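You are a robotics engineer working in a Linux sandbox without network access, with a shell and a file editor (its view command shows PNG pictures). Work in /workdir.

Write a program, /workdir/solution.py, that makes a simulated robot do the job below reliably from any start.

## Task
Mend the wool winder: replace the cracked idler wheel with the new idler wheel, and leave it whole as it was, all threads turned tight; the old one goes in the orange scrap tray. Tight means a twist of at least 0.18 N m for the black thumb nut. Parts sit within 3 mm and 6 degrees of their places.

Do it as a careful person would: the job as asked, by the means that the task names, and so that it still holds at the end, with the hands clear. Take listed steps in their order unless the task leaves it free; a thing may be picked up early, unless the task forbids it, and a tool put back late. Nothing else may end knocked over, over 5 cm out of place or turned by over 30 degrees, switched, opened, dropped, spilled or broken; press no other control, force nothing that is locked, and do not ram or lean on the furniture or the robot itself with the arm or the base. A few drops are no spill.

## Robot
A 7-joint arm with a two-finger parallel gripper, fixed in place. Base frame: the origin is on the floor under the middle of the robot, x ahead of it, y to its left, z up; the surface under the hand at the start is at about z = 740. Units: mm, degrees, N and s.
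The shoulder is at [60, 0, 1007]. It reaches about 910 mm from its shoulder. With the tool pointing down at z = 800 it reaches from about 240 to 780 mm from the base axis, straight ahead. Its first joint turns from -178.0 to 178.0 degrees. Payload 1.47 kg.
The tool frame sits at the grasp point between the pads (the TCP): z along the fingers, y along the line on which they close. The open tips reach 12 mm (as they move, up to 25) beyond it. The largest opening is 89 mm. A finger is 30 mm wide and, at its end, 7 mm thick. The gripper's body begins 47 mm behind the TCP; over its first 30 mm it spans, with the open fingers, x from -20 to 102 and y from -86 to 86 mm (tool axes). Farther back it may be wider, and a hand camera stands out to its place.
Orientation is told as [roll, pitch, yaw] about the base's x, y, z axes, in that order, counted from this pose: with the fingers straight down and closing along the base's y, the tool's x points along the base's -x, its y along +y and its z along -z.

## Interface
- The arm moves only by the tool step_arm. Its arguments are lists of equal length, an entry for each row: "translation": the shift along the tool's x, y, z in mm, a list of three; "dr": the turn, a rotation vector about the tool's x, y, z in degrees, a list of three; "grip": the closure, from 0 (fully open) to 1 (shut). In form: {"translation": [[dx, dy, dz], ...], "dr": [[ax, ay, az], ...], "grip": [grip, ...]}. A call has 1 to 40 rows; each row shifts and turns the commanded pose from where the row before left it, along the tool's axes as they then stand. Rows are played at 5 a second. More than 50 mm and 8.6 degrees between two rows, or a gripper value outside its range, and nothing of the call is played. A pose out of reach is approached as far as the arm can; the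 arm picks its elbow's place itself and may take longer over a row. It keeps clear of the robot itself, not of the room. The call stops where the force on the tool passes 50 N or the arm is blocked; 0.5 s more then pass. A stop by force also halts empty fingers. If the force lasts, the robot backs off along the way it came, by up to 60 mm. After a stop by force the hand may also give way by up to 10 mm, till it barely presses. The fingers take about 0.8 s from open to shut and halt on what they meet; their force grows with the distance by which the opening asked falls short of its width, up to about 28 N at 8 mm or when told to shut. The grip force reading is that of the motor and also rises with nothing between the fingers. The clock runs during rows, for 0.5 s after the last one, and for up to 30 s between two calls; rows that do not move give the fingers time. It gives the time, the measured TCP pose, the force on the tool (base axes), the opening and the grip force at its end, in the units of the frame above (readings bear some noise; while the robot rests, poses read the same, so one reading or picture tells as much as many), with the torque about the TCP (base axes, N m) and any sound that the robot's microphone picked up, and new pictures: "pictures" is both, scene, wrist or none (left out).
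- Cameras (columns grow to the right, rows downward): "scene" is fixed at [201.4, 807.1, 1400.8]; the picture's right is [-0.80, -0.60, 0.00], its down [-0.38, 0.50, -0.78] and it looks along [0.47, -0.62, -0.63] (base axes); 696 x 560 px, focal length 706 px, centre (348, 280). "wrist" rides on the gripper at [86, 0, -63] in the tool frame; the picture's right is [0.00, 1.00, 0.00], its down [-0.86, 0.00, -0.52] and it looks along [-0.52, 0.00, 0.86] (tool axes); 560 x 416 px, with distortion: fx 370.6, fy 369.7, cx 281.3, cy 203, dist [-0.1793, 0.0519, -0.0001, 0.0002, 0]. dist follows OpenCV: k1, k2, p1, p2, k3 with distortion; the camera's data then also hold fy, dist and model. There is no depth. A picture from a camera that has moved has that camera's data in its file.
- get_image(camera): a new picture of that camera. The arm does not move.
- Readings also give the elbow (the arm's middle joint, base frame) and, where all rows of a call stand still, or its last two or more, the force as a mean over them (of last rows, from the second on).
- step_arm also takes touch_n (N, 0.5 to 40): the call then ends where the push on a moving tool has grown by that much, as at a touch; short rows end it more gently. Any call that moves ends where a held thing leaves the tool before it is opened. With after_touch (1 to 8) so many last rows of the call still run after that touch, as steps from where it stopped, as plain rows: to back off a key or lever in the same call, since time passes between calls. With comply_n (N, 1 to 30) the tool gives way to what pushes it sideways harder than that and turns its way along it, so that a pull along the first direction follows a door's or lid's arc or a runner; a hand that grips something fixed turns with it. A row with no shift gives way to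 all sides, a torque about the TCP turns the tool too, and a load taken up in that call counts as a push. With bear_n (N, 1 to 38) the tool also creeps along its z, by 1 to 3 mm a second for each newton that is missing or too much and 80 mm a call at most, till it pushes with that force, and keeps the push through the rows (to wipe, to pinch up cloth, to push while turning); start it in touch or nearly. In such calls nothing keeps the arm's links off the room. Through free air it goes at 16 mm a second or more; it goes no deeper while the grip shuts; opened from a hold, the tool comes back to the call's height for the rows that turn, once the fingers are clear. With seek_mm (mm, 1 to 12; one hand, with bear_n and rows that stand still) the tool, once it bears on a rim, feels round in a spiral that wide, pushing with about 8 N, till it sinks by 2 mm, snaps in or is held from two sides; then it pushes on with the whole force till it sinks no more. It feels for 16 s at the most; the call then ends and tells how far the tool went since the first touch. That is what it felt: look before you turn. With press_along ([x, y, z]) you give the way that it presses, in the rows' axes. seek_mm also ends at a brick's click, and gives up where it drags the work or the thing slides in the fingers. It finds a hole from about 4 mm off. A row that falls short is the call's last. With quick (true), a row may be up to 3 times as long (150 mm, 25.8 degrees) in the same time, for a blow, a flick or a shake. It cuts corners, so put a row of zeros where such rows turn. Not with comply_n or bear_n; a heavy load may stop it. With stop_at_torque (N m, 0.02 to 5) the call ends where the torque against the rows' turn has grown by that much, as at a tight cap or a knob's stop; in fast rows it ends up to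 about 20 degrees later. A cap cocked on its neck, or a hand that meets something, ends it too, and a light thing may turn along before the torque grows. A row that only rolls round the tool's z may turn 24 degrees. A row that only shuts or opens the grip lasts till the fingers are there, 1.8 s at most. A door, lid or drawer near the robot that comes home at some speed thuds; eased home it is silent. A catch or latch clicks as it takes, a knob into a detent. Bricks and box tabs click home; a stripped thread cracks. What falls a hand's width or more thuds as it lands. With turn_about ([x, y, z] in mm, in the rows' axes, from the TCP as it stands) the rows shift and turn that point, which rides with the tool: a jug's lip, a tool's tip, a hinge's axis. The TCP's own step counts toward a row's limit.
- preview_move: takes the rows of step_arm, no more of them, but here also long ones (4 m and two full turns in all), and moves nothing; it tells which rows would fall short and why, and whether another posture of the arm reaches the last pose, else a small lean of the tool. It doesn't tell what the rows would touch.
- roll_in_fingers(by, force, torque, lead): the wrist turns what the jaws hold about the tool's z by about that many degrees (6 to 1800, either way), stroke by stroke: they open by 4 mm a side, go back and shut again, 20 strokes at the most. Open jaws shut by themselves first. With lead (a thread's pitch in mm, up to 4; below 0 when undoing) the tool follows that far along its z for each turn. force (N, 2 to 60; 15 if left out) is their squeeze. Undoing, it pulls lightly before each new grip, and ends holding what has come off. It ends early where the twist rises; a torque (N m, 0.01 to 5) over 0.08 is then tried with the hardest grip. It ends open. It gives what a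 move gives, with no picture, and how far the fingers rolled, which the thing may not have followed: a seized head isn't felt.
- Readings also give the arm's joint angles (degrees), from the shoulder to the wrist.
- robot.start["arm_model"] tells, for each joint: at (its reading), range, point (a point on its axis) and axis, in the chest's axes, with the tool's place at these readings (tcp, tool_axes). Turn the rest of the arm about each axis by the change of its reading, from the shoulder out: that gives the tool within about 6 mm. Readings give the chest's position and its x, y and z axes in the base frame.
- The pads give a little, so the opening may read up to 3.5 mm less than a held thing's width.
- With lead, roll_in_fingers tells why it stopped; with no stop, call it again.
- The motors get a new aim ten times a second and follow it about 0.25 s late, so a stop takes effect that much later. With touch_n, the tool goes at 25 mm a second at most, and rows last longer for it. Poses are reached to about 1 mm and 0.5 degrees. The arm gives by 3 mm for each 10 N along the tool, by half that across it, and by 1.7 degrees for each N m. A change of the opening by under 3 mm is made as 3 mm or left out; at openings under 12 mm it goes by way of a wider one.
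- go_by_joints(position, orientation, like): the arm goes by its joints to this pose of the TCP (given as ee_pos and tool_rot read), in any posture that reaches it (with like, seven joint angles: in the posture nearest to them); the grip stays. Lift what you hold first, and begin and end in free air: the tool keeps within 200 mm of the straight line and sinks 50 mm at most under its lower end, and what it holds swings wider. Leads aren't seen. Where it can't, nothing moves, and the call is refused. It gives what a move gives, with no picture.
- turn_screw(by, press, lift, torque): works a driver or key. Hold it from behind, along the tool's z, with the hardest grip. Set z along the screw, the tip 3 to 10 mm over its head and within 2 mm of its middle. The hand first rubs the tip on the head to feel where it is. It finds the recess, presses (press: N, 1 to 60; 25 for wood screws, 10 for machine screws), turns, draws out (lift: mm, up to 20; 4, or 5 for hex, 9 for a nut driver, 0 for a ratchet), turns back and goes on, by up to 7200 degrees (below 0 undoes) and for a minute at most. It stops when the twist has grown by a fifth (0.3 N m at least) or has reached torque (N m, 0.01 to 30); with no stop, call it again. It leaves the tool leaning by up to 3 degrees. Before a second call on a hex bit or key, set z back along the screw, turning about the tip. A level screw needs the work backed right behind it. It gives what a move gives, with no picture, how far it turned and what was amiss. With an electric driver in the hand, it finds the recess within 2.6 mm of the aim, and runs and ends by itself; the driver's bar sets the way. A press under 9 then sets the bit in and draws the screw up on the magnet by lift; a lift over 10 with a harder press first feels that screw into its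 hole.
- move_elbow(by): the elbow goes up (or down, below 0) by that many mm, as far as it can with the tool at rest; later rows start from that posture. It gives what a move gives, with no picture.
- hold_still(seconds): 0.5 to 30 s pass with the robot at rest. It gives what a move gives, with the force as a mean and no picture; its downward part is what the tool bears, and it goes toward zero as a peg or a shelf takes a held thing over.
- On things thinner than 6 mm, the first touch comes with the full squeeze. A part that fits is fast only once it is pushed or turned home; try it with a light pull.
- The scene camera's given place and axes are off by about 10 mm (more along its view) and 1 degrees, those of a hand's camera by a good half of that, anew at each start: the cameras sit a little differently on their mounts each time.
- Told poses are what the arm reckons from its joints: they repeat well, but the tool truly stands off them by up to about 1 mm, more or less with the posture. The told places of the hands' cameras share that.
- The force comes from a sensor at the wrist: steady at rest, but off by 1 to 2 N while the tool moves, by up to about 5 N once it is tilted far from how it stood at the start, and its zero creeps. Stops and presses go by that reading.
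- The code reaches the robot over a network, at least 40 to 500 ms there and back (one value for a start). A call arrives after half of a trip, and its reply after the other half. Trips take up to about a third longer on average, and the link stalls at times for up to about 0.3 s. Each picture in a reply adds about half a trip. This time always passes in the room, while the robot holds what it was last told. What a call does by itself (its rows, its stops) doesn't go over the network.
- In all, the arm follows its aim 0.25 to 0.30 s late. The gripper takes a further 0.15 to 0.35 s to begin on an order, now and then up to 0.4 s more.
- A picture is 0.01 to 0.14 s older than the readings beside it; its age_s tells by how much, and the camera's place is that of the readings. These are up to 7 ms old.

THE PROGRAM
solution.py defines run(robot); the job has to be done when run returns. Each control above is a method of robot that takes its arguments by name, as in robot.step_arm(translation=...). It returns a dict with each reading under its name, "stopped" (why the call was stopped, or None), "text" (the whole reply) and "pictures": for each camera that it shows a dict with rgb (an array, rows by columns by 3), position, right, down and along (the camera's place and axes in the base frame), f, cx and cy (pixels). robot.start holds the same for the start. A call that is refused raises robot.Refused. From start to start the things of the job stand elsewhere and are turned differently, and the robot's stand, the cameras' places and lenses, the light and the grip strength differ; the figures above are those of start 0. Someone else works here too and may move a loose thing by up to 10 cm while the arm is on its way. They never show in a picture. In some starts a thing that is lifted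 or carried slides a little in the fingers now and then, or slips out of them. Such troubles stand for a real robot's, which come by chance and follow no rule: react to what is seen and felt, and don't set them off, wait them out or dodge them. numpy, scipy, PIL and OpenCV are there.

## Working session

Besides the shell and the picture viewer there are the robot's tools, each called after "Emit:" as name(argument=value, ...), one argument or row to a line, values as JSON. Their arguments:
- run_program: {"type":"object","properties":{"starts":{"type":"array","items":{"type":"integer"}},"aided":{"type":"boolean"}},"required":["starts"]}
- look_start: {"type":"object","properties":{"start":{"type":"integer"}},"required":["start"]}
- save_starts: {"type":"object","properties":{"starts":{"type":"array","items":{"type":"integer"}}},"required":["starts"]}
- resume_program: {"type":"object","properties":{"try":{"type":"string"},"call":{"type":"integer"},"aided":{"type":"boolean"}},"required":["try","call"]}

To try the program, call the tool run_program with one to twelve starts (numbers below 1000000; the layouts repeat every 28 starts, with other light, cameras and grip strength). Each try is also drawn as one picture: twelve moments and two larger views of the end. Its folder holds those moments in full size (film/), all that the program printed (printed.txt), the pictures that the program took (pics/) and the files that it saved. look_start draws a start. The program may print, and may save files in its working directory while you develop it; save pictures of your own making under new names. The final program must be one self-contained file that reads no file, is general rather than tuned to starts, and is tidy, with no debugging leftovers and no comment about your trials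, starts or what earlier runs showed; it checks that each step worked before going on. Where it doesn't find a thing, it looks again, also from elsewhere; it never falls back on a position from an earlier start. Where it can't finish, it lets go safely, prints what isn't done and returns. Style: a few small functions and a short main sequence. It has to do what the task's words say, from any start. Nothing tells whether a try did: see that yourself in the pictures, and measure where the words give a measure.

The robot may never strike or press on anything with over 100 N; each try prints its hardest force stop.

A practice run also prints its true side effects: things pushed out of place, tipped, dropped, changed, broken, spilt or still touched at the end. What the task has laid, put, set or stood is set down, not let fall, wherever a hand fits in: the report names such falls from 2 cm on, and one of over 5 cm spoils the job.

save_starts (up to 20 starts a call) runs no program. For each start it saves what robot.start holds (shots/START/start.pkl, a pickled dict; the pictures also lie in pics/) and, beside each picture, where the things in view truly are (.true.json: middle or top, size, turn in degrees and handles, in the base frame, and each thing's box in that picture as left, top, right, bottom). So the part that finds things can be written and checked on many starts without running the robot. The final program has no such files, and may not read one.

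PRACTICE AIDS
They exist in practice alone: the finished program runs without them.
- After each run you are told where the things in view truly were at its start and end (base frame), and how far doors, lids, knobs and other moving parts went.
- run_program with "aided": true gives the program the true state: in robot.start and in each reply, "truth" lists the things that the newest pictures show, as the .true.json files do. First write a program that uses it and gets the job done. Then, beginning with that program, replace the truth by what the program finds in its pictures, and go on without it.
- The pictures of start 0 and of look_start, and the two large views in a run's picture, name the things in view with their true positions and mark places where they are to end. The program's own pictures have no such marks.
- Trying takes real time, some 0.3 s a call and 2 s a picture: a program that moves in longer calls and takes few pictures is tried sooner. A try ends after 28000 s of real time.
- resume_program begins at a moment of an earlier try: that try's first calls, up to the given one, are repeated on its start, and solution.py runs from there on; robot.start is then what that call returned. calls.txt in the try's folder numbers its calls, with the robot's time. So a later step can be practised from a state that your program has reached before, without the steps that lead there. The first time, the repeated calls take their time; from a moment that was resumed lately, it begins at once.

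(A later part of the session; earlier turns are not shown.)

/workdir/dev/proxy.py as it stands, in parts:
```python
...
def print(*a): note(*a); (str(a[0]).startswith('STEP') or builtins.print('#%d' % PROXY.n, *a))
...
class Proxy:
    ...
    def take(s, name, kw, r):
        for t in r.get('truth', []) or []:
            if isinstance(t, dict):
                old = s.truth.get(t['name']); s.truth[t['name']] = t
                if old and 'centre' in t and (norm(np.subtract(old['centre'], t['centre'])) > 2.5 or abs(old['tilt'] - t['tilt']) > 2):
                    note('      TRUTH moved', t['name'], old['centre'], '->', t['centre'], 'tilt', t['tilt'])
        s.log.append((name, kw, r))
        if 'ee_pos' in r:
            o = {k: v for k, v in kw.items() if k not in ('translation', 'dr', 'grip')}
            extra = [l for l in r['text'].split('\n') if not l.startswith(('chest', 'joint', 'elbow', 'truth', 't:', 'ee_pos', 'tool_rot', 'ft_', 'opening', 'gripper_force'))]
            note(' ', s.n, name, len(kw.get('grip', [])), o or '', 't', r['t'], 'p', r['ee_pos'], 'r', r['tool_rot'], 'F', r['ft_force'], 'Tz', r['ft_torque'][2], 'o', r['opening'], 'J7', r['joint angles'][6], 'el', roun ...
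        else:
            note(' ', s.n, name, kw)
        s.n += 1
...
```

```bash
cd /workdir && sed -i "s/abs(old\['tilt'\] - t\['tilt'\])/abs(old.get('tilt', 0) - t.get('tilt', 0))/; s/'tilt', t\['tilt'\])/'tilt', t.get('tilt'))/" dev/proxy.py && cat > dev/show.py <<'E'
import sys,re
run,lo,hi=sys.argv[1],int(sys.argv[2]),int(sys.argv[3]); brief=len(sys.argv)>4
n=0
for l in open(f'/workdir/runs/{run}/log.txt'):
    m=re.match(r'\s+(\d+) (\w+)',l)
    if m: n=int(m[1])
    if not lo<=n<=hi: continue
    if brief and m and ('get_image' in l or (m[2] in('step_arm','move_elbow') and '{' not in l.replace("{'by'","") and 'stop' not in l)): continue
    if brief and 'TRUTH' in l and sys.argv[4]!='t': continue
    l=re.sub(r'mean force: \[.*?\]','',l); l=re.sub(r' J7 \S+ el \d+','',l) if brief else l
    l=l.replace('step_arm','s').replace(', ',' ').replace('get_image {\'camera\': ','img ').replace("'",'')
    print(re.sub(r' +',' ',l).rstrip()[:260])
E
python3 dev/show.py 011_start0 0 300 b
```

```text
 0 start 0 t 0.0 p [400.3 83.8 1086.8] r [0.0 0.0 0.0] F [0.0 0.2 0.0] Tz 0.0 o 88.8
 search wool winder 1 0.73 [680. 311.1 740. ] err [ 5. -1.9 0.3] z 0.0 tilt 0.0/0
 search wool winder 4 0.85 [677.8 313.3 740. ] err [2.8 0.3 2. ] z 0.0 tilt 0.0/0
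 fit wool winder 4 0.72 [675.6 312.4 740. ] moved [ 1.1 -2.1 0. ] [ 0. 0. -1.1] err [ 0.6 -0.6 0.9] z 0.0 tilt 0.0/0 mount [-4. 3.5 -9.6] [0.08 0.36 -0.66]
 search leaflet 4 0.88 [880.4 380. 740. ] err [12.4 6. 0.2] z 0.0 tilt 0.0/0
 fit leaflet 4 0.64 [870. 378. 740.] moved [ 1.6 -10.6 0. ] [0. 0. 0.3] err [2. 4. 0.5] z 0.0 tilt 0.0/0
 search orange scrap tray 4 0.93 [651.1 55.6 740. ] err [ 9.1 -6.4 -179.3] z 0.0 tilt 0.0/None
 fit orange scrap tray 4 0.54 [644.7 59.3 740. ] moved [2.8 6.9 0. ] [ 0. 0. -1.3] err [ 2.7 -2.7 179.4] z 0.0 tilt 0.0/None
 search spares dish 4 0.92 [631.1 581.3 740. ] err [-0.9 -1.7 82.7] z 0.0 tilt 0.0/0
 fit spares dish 4 0.69 [627.9 586.2 740. ] moved [-3.9 4.4 0. ] [0. 0. 9.] err [-4.1 3.2 91.7] z 0.0 tilt 0.0/0
 search new idler wheel 4 0.89 [629.1 580. 744. ] err [-2.9 -3. 0. ] z 0.0 tilt 0.0/0
 fit new idler wheel 4 0.98 [628.5 581. 744. ] moved [-0.6 1. 0. ] [0. 0. 0.] err [-3.5 -2. 0. ] z 0.0 tilt 0.0/0
 fit wool winder 7 0.74 [675.4 313. 740. ] moved [-0.5 -0.2 0. ] [ 0. 0. -0.4] err [ 0.4 -0. 0.5] z 0.0 tilt 0.0/0 mount [ -4. 2.1 -10.3] [-0.11 0.28 -0.23]
STEP take_off blue winding cone
 search wool winder 1 0.72 [671. 306.3 740. ] err [-4. -6.7 -1.3] z 0.0 tilt 0.0/0
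 fit wool winder 1 0.52 [675.2 312.9 740. ] moved [-7.1 3.2 0. ] [0. 0. 1.8] err [ 0.2 -0.1 0.5] z 0.0 tilt 0.0/0
 25 s 9 {touch_n: 5} t 54.4 p [669.7 264.7 867.3] r [-0.1 0.1 -96.4] F [0.0 0.0 0.2] Tz 0.0 o 54.0
 fit blue winding cone 1 0.49 [669.7 265. 806. ] moved [-0.3 0. 0. ] [0. 0. 0.] err [-0.3 0. 0. ] z 0.0 tilt 0.0/1
 31 s 20 {touch_n: 2.5} t 67.0 p [535.7 292.9 801.7] r [-0.1 0.1 -90.0] F [-0.2 -0.3 1.2] Tz 0.01 o 35.6 stopped in row 14: the force on the tool changed by as much as was asked; the commanded pose now lies on the rows line as far along as the tool got
STEP take_off black thumb nut
 search wool winder 1 0.82 [675.2 304. 740. ] err [ 0.2 -9. 2. ] z 0.0 tilt 0.0/0
 fit wool winder 1 0.78 [675.1 312.6 740. ] moved [-8.5 -0.9 0. ] [ 0. 0. -1.5] err [ 0.1 -0.4 0.5] z 0.0 tilt 0.0/0
 42 s 7 {touch_n: 5} t 83.8 p [675.0 312.9 812.8] r [0.1 0.1 -96.6] F [-0.3 0.0 0.3] Tz 0.0 o 45.2
 45 roll_in_fingers 0 {by: -720 lead: -1 force: 25} t 152.2 p [675.3 313.0 814.9] r [-0.2 -0.3 -96.7] F [0.2 -0.1 0.2] Tz 0.0 o 40.7 ;fingers rolled: -720.0;strokes: 6
 46 roll_in_fingers 0 {by: -720 lead: -1 force: 25} t 219.1 p [675.3 312.7 817.0] r [0.3 -1.0 -96.0] F [0.1 -0.1 0.4] Tz 0.0 o 40.7 ;fingers rolled: -720.0;strokes: 6
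 47 roll_in_fingers 0 {by: -720 lead: -1 force: 25} t 284.9 p [675.6 312.4 825.2] r [0.3 -1.3 -95.8] F [0.2 0.1 0.1] Tz 0.01 o 26.5 fingers rolled: -720.0;strokes: 6;stopped: it has come off its thread and is still held
 fit black thumb nut 1 0.84 [675.6 311.7 798. ] moved [ 0. -0.1 0. ] [-0. -0. -0.] err [-0.4 -0.3 0. ] z 1.0 tilt 1.4/1
 53 s 19 {touch_n: 2.5} t 295.4 p [574.9 392.6 767.5] r [-0.1 -0.1 -44.7] F [0.0 -0.2 0.9] Tz 0.01 o 26.5 stopped in row 12: the force on the tool changed by as much as was asked; the commanded pose now lies on the rows line as far along as the tool got
STEP take_off wheel guard
 search wool winder 1 0.83 [672.8 305.9 740. ] err [-2.2 -7.1 2. ] z 0.0 tilt 0.0/0
 fit wool winder 1 0.74 [675.4 312.6 740. ] moved [-6.9 2. 0. ] [ 0. 0. -1.4] err [ 0.4 -0.4 0.6] z 0.0 tilt 0.0/0
 64 s 6 {touch_n: 5} t 312.0 p [675.9 312.7 800.4] r [0.0 0.0 -96.3] F [0.2 -0.3 0.2] Tz 0.01 o 76.0
 fit wheel guard 1 0.82 [675.6 310.7 778. ] moved [1.8 0.4 0. ] [0. 0. 0.] err [-0.4 -2.3 0. ] z 0.0 tilt 0.0/1
 70 s 19 {touch_n: 2.5} t 324.9 p [495.5 394.8 762.3] r [-0.1 0.2 -75.4] F [0.1 -0.4 0.6] Tz 0.0 o 58.0 stopped in row 13: the force on the tool changed by as much as was asked; the commanded pose now lies on the rows line as far along as the tool got
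STEP scrap cracked idler wheel
 search wool winder 1 0.84 [675.4 303.7 740. ] err [ 0.4 -9.3 2. ] z 0.0 tilt 0.0/0
 fit wool winder 1 0.39 [674.6 303.8 740. ] moved [ 0. -0.8 0. ] [ 0. 0. -1.4] err [-0.4 -9.2 0.6] z 0.0 tilt 0.0/0
 81 s 7 {touch_n: 5} t 341.4 p [674.2 303.8 788.0] r [0.2 -0.1 -96.4] F [0.1 -0.4 0.5] Tz 0.0 o 70.0
 fit cracked idler wheel 1 0.35 [676.3 305. 763. ] moved [-1.4 1.6 0. ] [ 0. 0. -0.] err [ 0.3 -8. 0. ] z 0.0 tilt 0.0/0
 search orange scrap tray 1 0.79 [642.9 62.8 740. ] err [ 0.9 0.8 -171. ] z 0.0 tilt 0.0/None
 fit orange scrap tray 1 0.87 [640.2 62.6 740. ] moved [-0.2 2.7 0. ] [ 0. 0. -8.4] err [ -1.8 0.6 -179.4] z 0.0 tilt 0.0/None
 89 s 19 {touch_n: 2.5} t 357.0 p [639.0 63.9 769.2] r [0.0 -0.1 -158.4] F [0.1 -0.4 0.5] Tz 0.01 o 50.8 stopped in row 13: the force on the tool changed by as much as was asked; the commanded pose now lies on the rows line as far along as the tool got
STEP put_on new idler wheel
 search new idler wheel 1 0.86 [631.2 581.6 744. ] err [-0.8 -1.4 0. ] z 0.0 tilt 0.0/0
 fit new idler wheel 1 0.99 [631.4 583.1 744. ] moved [0.2 1.5 0. ] [0. 0. 0.] err [-0.6 0.1 0. ] z 0.0 tilt 0.0/0
 101 s 7 {touch_n: 5} t 377.5 p [632.2 584.8 773.4] r [0.0 29.9 -135.3] F [-0.3 -0.4 0.4] Tz 0.0 o 70.0
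 fit new idler wheel 1 0.99 [631.1 583.6 744. ] moved [-0.2 -0.6 0. ] [0. 0. 0.] err [ 0.1 -0.4 -0. ] z 0.0 tilt 0.0/0
 107 s 19 {touch_n: 2.5} t 388.6 p [536.0 486.2 769.5] r [-0.1 29.9 -135.0] F [-0.2 -0.2 0.7] Tz -0.02 o 51.7 stopped in row 12: the force on the tool changed by as much as was asked; the commanded pose now lies on the rows line as far along as the tool got
 search new idler wheel 1 0.87 [533.6 484.2 740. ] err [-1.4 -0.8 0. ] z 0.0 tilt 0.0/0
 fit new idler wheel 1 1.00 [534.4 484.7 740. ] moved [0.8 0.4 0. ] [0. 0. 0.] err [-0.6 -0.3 0. ] z 0.0 tilt 0.0/0
 118 s 7 {touch_n: 5} t 404.6 p [534.0 484.7 765.1] r [0.1 0.0 -135.3] F [0.0 -0.3 0.2] Tz 0.0 o 69.6
 fit new idler wheel 1 0.93 [534.2 484.1 740. ] moved [0.5 0.3 0. ] [0. 0. 0.] err [-0.8 -0.9 -0. ] z 0.0 tilt 0.0/0
 search wool winder 1 0.76 [674.6 319.3 740. ] err [-0.4 6.3 3.7] z 0.0 tilt 0.0/0
 fit wool winder 1 0.53 [675.9 319.8 740. ] moved [-0.6 1.3 0. ] [ 0. 0. -3.2] err [0.9 6.8 0.4] z 0.0 tilt 0.0/0
 fit new idler wheel 1 0.97 [676.6 318.9 854.5] moved [-0.6 -0.6 0.4] [-0.3 -0.7 0. ] err [-0.4 -1.1 -0. ] z 0.5 tilt 0.7/0
 fit new idler wheel 1 0.99 [675.8 320.3 805.8] moved [-0.8 -0.5 0.2] [-0.2 -0.4 -0. ] err [-0.2 -0.7 -0. ] z 0.8 tilt 0.5/0
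 128 s 33 {touch_n: 4} t 417.9 p [676.1 320.5 824.0] r [0.0 0.2 -96.4] F [0.1 0.0 0.8] Tz 0.0 o 51.7 stopped in row 8: the force on the tool changed by as much as was asked; the commanded pose now lies on the rows line as far along as the tool got
 129 s 3 {bear_n: 6 seek_mm: 3} t 435.4 p [673.0 321.8 823.6] r [0.7 -0.2 -98.3] F [-1.0 -3.9 7.3] Tz -0.02 o 51.7 ;the tool went since the first touch: [-3.2 1.6 -0.5]
 130 s 28 {touch_n: 4} t 436.7 p [672.3 322.3 823.0] r [0.3 0.1 -97.0] F [0.0 -0.9 0.6] Tz 0.0 o 51.7 stopped in row 3: the force on the tool changed by as much as was asked; the commanded pose now lies on the rows line as far along as the tool got
 131 s 3 {bear_n: 6 seek_mm: 3} t 454.1 p [672.1 325.3 822.1] r [0.6 0.0 -98.8] F [-0.8 -2.1 5.8] Tz -0.01 o 51.7 ;the tool went since the first touch: [-0.3 2.4 -0.8]
 132 s 27 {touch_n: 4} t 455.5 p [671.7 325.7 821.5] r [0.3 0.0 -98.0] F [0.0 -0.1 -0.2] Tz -0.01 o 51.7 stopped in row 4: the force on the tool changed by as much as was asked; the commanded pose now lies on the rows line as far along as the tool got
 133 s 3 {bear_n: 6 seek_mm: 3} t 472.8 p [670.5 324.1 821.1] r [0.6 0.3 -98.1] F [-0.3 1.0 5.7] Tz 0.0 o 51.7 ;the tool went since the first touch: [-0.6 -1.7 -0.4]
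 134 s 26 {touch_n: 4} t 474.3 p [670.5 324.3 821.0] r [0.7 0.2 -98.5] F [-0.3 -0.2 0.0] Tz -0.01 o 51.7 stopped in row 4: the force on the tool changed by as much as was asked; the commanded pose now lies on the rows line as far along as the tool got
 135 s 3 {bear_n: 6 seek_mm: 3} t 491.7 p [670.7 323.6 820.8] r [1.0 0.6 -98.4] F [0.6 3.1 6.2] Tz 0.02 o 51.7 ;the tool went since the first touch: [-0.2 -1.0 -0.1]
MISHAP the new idler wheel does not go on its post
 138 s 19 {touch_n: 2.5} t 499.4 p [535.7 179.8 771.8] r [0.4 -0.1 -119.9] F [0.4 -0.1 -0.1] Tz -0.01 o 51.7 stopped in row 8: the force on the tool changed by as much as was asked; the commanded pose now lies on the rows line as far along as the tool got
STEP put_on new idler wheel
 search new idler wheel 1 0.87 [534. 177.9 740. ] err [-2. -1.1 0. ] z 0.0 tilt 0.0/0
 fit new idler wheel 1 1.00 [535.2 178.5 740. ] moved [1.2 0.6 0. ] [0. 0. 0.] err [-0.8 -0.5 0. ] z 0.0 tilt 0.0/0
 149 s 7 {touch_n: 5} t 515.0 p [535.2 178.8 765.4] r [-0.1 0.1 -119.9] F [0.3 -0.1 0.4] Tz -0.01 o 69.6
 fit new idler wheel 1 0.97 [535.4 178.2 740. ] moved [0.1 0.3 0. ] [ 0. 0. -0.] err [-0.6 -0.8 -0. ] z 0.0 tilt 0.0/0
 search wool winder 1 0.76 [671.5 306.5 740. ] err [-3.5 -6.5 -3. ] z 0.0 tilt 0.0/0
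 fit wool winder 1 1.00 [675.2 312.3 740. ] moved [-6.4 2.7 0. ] [0. 0. 3.4] err [ 0.2 -0.7 0.4] z 0.0 tilt 0.0/0
 fit new idler wheel 1 1.00 [678.2 333.3 854.1] moved [-0. 0.1 0.7] [ 0.1 -0.5 0. ] err [ 0.2 -0.7 -0. ] z 0.1 tilt 0.8/0
 fit new idler wheel 1 0.99 [675.7 311.5 805.9] moved [-0. -0.4 -0.1] [-0.1 -0.6 -0. ] err [-0.3 -1.5 -0. ] z -0.1 tilt 0.8/0
 159 s 33 {touch_n: 4} t 533.9 p [675.4 312.2 788.7] r [0.1 0.0 -96.9] F [0.4 -0.4 0.6] Tz 0.0 o 51.7 stopped in row 32: the force on the tool changed by as much as was asked; the commanded pose now lies on the rows line as far along as the tool got
 fit new idler wheel 1 0.71 [675.8 311.8 762.9] moved [-0.2 0.1 -0.2] [ 0.1 -0.9 0. ] err [-0.2 -1.2 -0. ] z -0.1 tilt 1.0/0
STEP put_on wheel guard
 search wheel guard 1 0.87 [496.5 393.5 740. ] err [ 1.5 -1.5 0. ] z 0.0 tilt 0.0/0
 fit wheel guard 1 0.88 [495.6 394. 740. ] moved [-0.9 0.6 0. ] [0. 0. 0.] err [ 0.6 -1. 0. ] z 0.0 tilt 0.0/0
 171 s 6 {touch_n: 5} t 551.2 p [495.3 394.1 762.8] r [-0.3 0.1 -74.8] F [0.0 -0.5 0.3] Tz 0.0 o 75.6
 fit wheel guard 1 0.79 [495.3 394. 740. ] moved [-0.1 -0.2 0. ] [0. 0. 0.] err [ 0.3 -1. 0. ] z 0.0 tilt 0.0/0
 search wool winder 1 0.76 [670.7 303.4 740. ] err [-4.3 -9.6 -1.3] z 0.0 tilt 0.0/0
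 fit wool winder 1 1.00 [675.3 312.5 740. ] moved [-9.6 3.2 0. ] [0. 0. 1.7] err [ 0.3 -0.5 0.4] z 0.0 tilt 0.0/0
 fit wheel guard 1 0.94 [676.8 324.4 853. ] moved [ 2.5 0.5 -1.8] [-0. -1. 0.] err [-0.2 -3.6 0. ] z -2.0 tilt 1.4/0
 fit wheel guard 1 0.78 [675.2 312.2 806.7] moved [0.1 0.2 0. ] [-0.1 -0. 0. ] err [ 0.2 -0.8 0. ] z -0.3 tilt 0.1/0
 181 s 23 {touch_n: 4} t 568.1 p [675.1 312.6 801.6] r [-0.3 0.2 -96.6] F [0.0 -0.4 0.5] Tz -0.01 o 58.0 stopped in row 22: the force on the tool changed by as much as was asked; the commanded pose now lies on the rows line as far along as the tool got
 fit wheel guard 1 0.85 [675.6 315.9 781.4] moved [-3.5 0.2 2.9] [-0.3 0.7 -0. ] err [0.6 2.9 0. ] z 3.4 tilt 0.8/0
STEP put_on black thumb nut
 search black thumb nut 1 0.87 [575.5 393.1 740. ] err [1.5 0.1 0. ] z 0.0 tilt 0.0/0
 fit black thumb nut 1 0.85 [574.9 392.3 740. ] moved [-0.7 -0.8 0. ] [0. 0. 0.] err [ 0.9 -0.7 0. ] z 0.0 tilt 0.0/0
 193 s 7 {touch_n: 5} t 585.7 p [575.5 392.4 766.9] r [0.1 -0.1 -59.8] F [0.2 -0.3 0.1] Tz -0.01 o 45.2
 fit black thumb nut 1 0.97 [575.6 392.4 740. ] moved [0.3 0.7 0. ] [ 0. 0. -0.] err [ 0.6 -0.6 -0. ] z 0.0 tilt 0.0/0
 search wool winder 1 0.78 [675.3 319.2 740. ] err [ 0.3 6.2 -4.7] z 0.0 tilt 0.0/0
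 fit wool winder 1 0.16 [676.9 317.8 740. ] moved [1. 1.9 0. ] [0. 0. 1.8] err [ 1.9 4.8 -2.8] z 0.0 tilt 0.0/0
 search wool winder 1 0.78 [675.3 319.2 740. ] err [ 0.3 6.2 -4.7] z 0.0 tilt 0.0/0
 fit wool winder 1 0.16 [676.9 317.8 740. ] moved [1. 1.9 0. ] [0. 0. 1.8] err [ 1.9 4.8 -2.8] z 0.0 tilt 0.0/0
 search wool winder 1 0.80 [679.7 316.9 740. ] err [ 4.7 3.9 -1.3] z 0.0 tilt 0.0/0
 search wool winder 4 0.93 [679.7 310.3 740. ] err [ 4.7 -2.7 0.3] z 0.0 tilt 0.0/0
 fit wool winder 4 0.72 [675.5 312.9 740. ] moved [-2.1 -4.5 0. ] [0. 0. 0.2] err [ 0.5 -0.1 0.5] z 0.0 tilt 0.0/0
 search wool winder 1 0.78 [677.8 304. 740. ] err [ 2.8 -9. 3.7] z 0.0 tilt 0.0/0
 fit wool winder 1 0.77 [675.2 312.6 740. ] moved [-8.5 -3. 0. ] [ 0. 0. -3.3] err [ 0.2 -0.4 0.4] z 0.0 tilt 0.0/0
 fit black thumb nut 1 0.96 [677. 326.6 853.9] moved [ 0.8 -0.1 -0.9] [ 0.1 -0.6 0. ] err [ 0. -1.4 -0. ] z -1.1 tilt 0.5/0
 fit black thumb nut 1 0.98 [674.7 311.8 806. ] moved [ 0.7 0.4 -0.4] [-0.1 -0.4 0. ] err [-0.3 -1.2 -0. ] z -1.0 tilt 0.3/0
 216 s 14 {touch_n: 4} t 630.9 p [675.1 311.8 819.6] r [0.0 0.0 -96.5] F [0.5 -0.2 0.8] Tz -0.01 o 28.0 stopped in row 12: the force on the tool changed by as much as was asked; the commanded pose now lies on the rows line as far along as the tool got
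 fit black thumb nut 1 0.86 [675.5 316.8 796.8] moved [-5.1 -0.2 4.2] [-0.1 2. 0. ] err [ 0.5 3.8 -0. ] z 4.8 tilt 2.1/0
 218 roll_in_fingers 0 {by: 720 lead: 1 force: 25 torque: 0.25} t 674.5 p [675.3 313.7 817.2] r [0.4 0.1 82.7] F [-0.6 -0.4 -0.1] Tz 0.0 o 42.0 ;fingers rolled: 720.0;strokes: 5
 219 roll_in_fingers 0 {by: 720 lead: 1 force: 25 torque: 0.25} t 726.7 p [674.7 314.1 815.7] r [0.5 -0.5 82.6] F [-0.1 0.0 0.0] Tz -0.01 o 42.0 ;fingers rolled: 720.0;strokes: 5
 220 roll_in_fingers 0 {by: 720 lead: 1 force: 25 torque: 0.25} t 789.7 p [675.5 312.2 813.6] r [-0.5 -1.1 132.8] F [-0.3 -0.1 0.2] Tz -0.02 o 42.0 ;fingers rolled: 672.0;strokes: 6;stopped: the twist at the wrist rose to the torque asked for
twist 0.33 height 786.605016993854
STEP put_on blue winding cone
 search blue winding cone 1 0.59 [511.6 289.8 740. ] err [ 49.6 -29.2 0. ] z 0.0 tilt 0.0/0
 fit blue winding cone 1 0.07 [514.5 289.7 740. ] moved [ 2.9 -0.1 0. ] [0. 0. 0.] err [ 52.5 -29.3 0. ] z 0.0 tilt 0.0/0
 search blue winding cone 1 0.85 [458.2 312.5 740. ] err [-3.8 -6.5 0. ] z 0.0 tilt 0.0/0
 fit blue winding cone 1 0.80 [460.6 319.6 740. ] moved [2.4 7.2 0. ] [0. 0. 0.] err [-1.4 0.6 0. ] z 0.0 tilt 0.0/0
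 search blue winding cone 1 0.83 [457.9 320.3 740. ] err [-4.1 1.3 0. ] z 0.0 tilt 0.0/0
 fit blue winding cone 1 0.66 [461.2 319.9 740. ] moved [ 3.2 -0.4 0. ] [0. 0. 0.] err [-0.8 0.9 0. ] z 0.0 tilt 0.0/0
 236 s 9 {touch_n: 5} t 813.8 p [461.0 319.6 801.4] r [-0.1 0.2 135.1] F [-0.1 0.0 0.3] Tz -0.01 o 54.0
 fit blue winding cone 1 0.46 [460.6 319.9 740. ] moved [0.4 0.4 0. ] [0. 0. 0.] err [-1.4 0.9 -0. ] z 0.0 tilt 0.0/0
 search wool winder 1 0.70 [684.1 317.1 740. ] err [ 9.1 4.1 12. ] z 0.0 tilt 0.0/0
 fit wool winder 1 0.14 [679.2 318.3 740. ] moved [-1.7 -4.8 0. ] [ 0. 0. -4.9] err [4.2 5.3 7.1] z 0.0 tilt 0.0/0
 search wool winder 1 0.70 [684.1 317.1 740. ] err [ 9.1 4.1 12. ] z 0.0 tilt 0.0/0
 fit wool winder 1 0.14 [679.2 318.3 740. ] moved [-1.7 -4.8 0. ] [ 0. 0. -4.9] err [4.2 5.3 7.1] z 0.0 tilt 0.0/0
 search wool winder 1 0.82 [679.7 317.1 740. ] err [ 4.7 4.1 -3. ] z 0.0 tilt 0.0/0
 search wool winder 4 0.90 [677.4 308.2 740. ] err [ 2.4 -4.8 -1.3] z 0.0 tilt 0.0/0
 fit wool winder 4 0.72 [675.3 312.9 740. ] moved [-4.4 -2.8 0. ] [0. 0. 1.8] err [ 0.3 -0.1 0.5] z 0.0 tilt 0.0/0
 search wool winder 1 0.70 [666.4 317.3 740. ] err [-8.6 4.3 -6.3] z 0.0 tilt 0.0/0
 fit wool winder 1 1.00 [674.9 312.6 740. ] moved [2.6 9.3 0. ] [0. 0. 6.6] err [-0.1 -0.4 0.3] z 0.0 tilt 0.0/0
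 fit blue winding cone 1 0.65 [678. 330.2 856.9] moved [-2.2 -0.2 1.7] [-0.2 1.2 -0. ] err [ 1. 1.2 -0. ] z 2.9 tilt 1.4/1
 fit blue winding cone 1 0.64 [669. 267. 836.8] moved [-2. -0. 1.9] [-0.2 1.2 -0. ] err [ 0. 1. -0.] z 1.8 tilt 1.2/0
 260 s 23 {touch_n: 4} t 864.2 p [669.4 265.2 875.1] r [-0.1 0.1 -96.7] F [-0.1 -0.2 -0.2] Tz 0.0 o 36.0 stopped in row 18: the force on the tool changed by as much as was asked; the commanded pose now lies on the rows line as far along as the tool got
 261 s 3 {bear_n: 6 seek_mm: 3} t 882.2 p [669.2 266.0 868.0] r [0.2 -0.2 -97.4] F [0.1 -0.5 4.6] Tz -0.03 o 36.0 ;the tool went since the first touch: [-0.3 0.9 0.0]
 262 s 4 {touch_n: 4} t 883.6 p [669.2 265.7 868.0] r [0.2 -0.1 -97.4] F [0.1 -0.2 1.3] Tz -0.02 o 36.0 stopped in row 4: the force on the tool changed by as much as was asked; the commanded pose now lies on the rows line as far along as the tool got
 fit blue winding cone 1 0.61 [669.6 266.8 807.7] moved [-1.9 -0.3 1.4] [-0.2 0.9 -0. ] err [ 0.6 0.8 -0. ] z 2.7 tilt 0.6/1
real 1295.0315454006195 cpu 29.361419534
```

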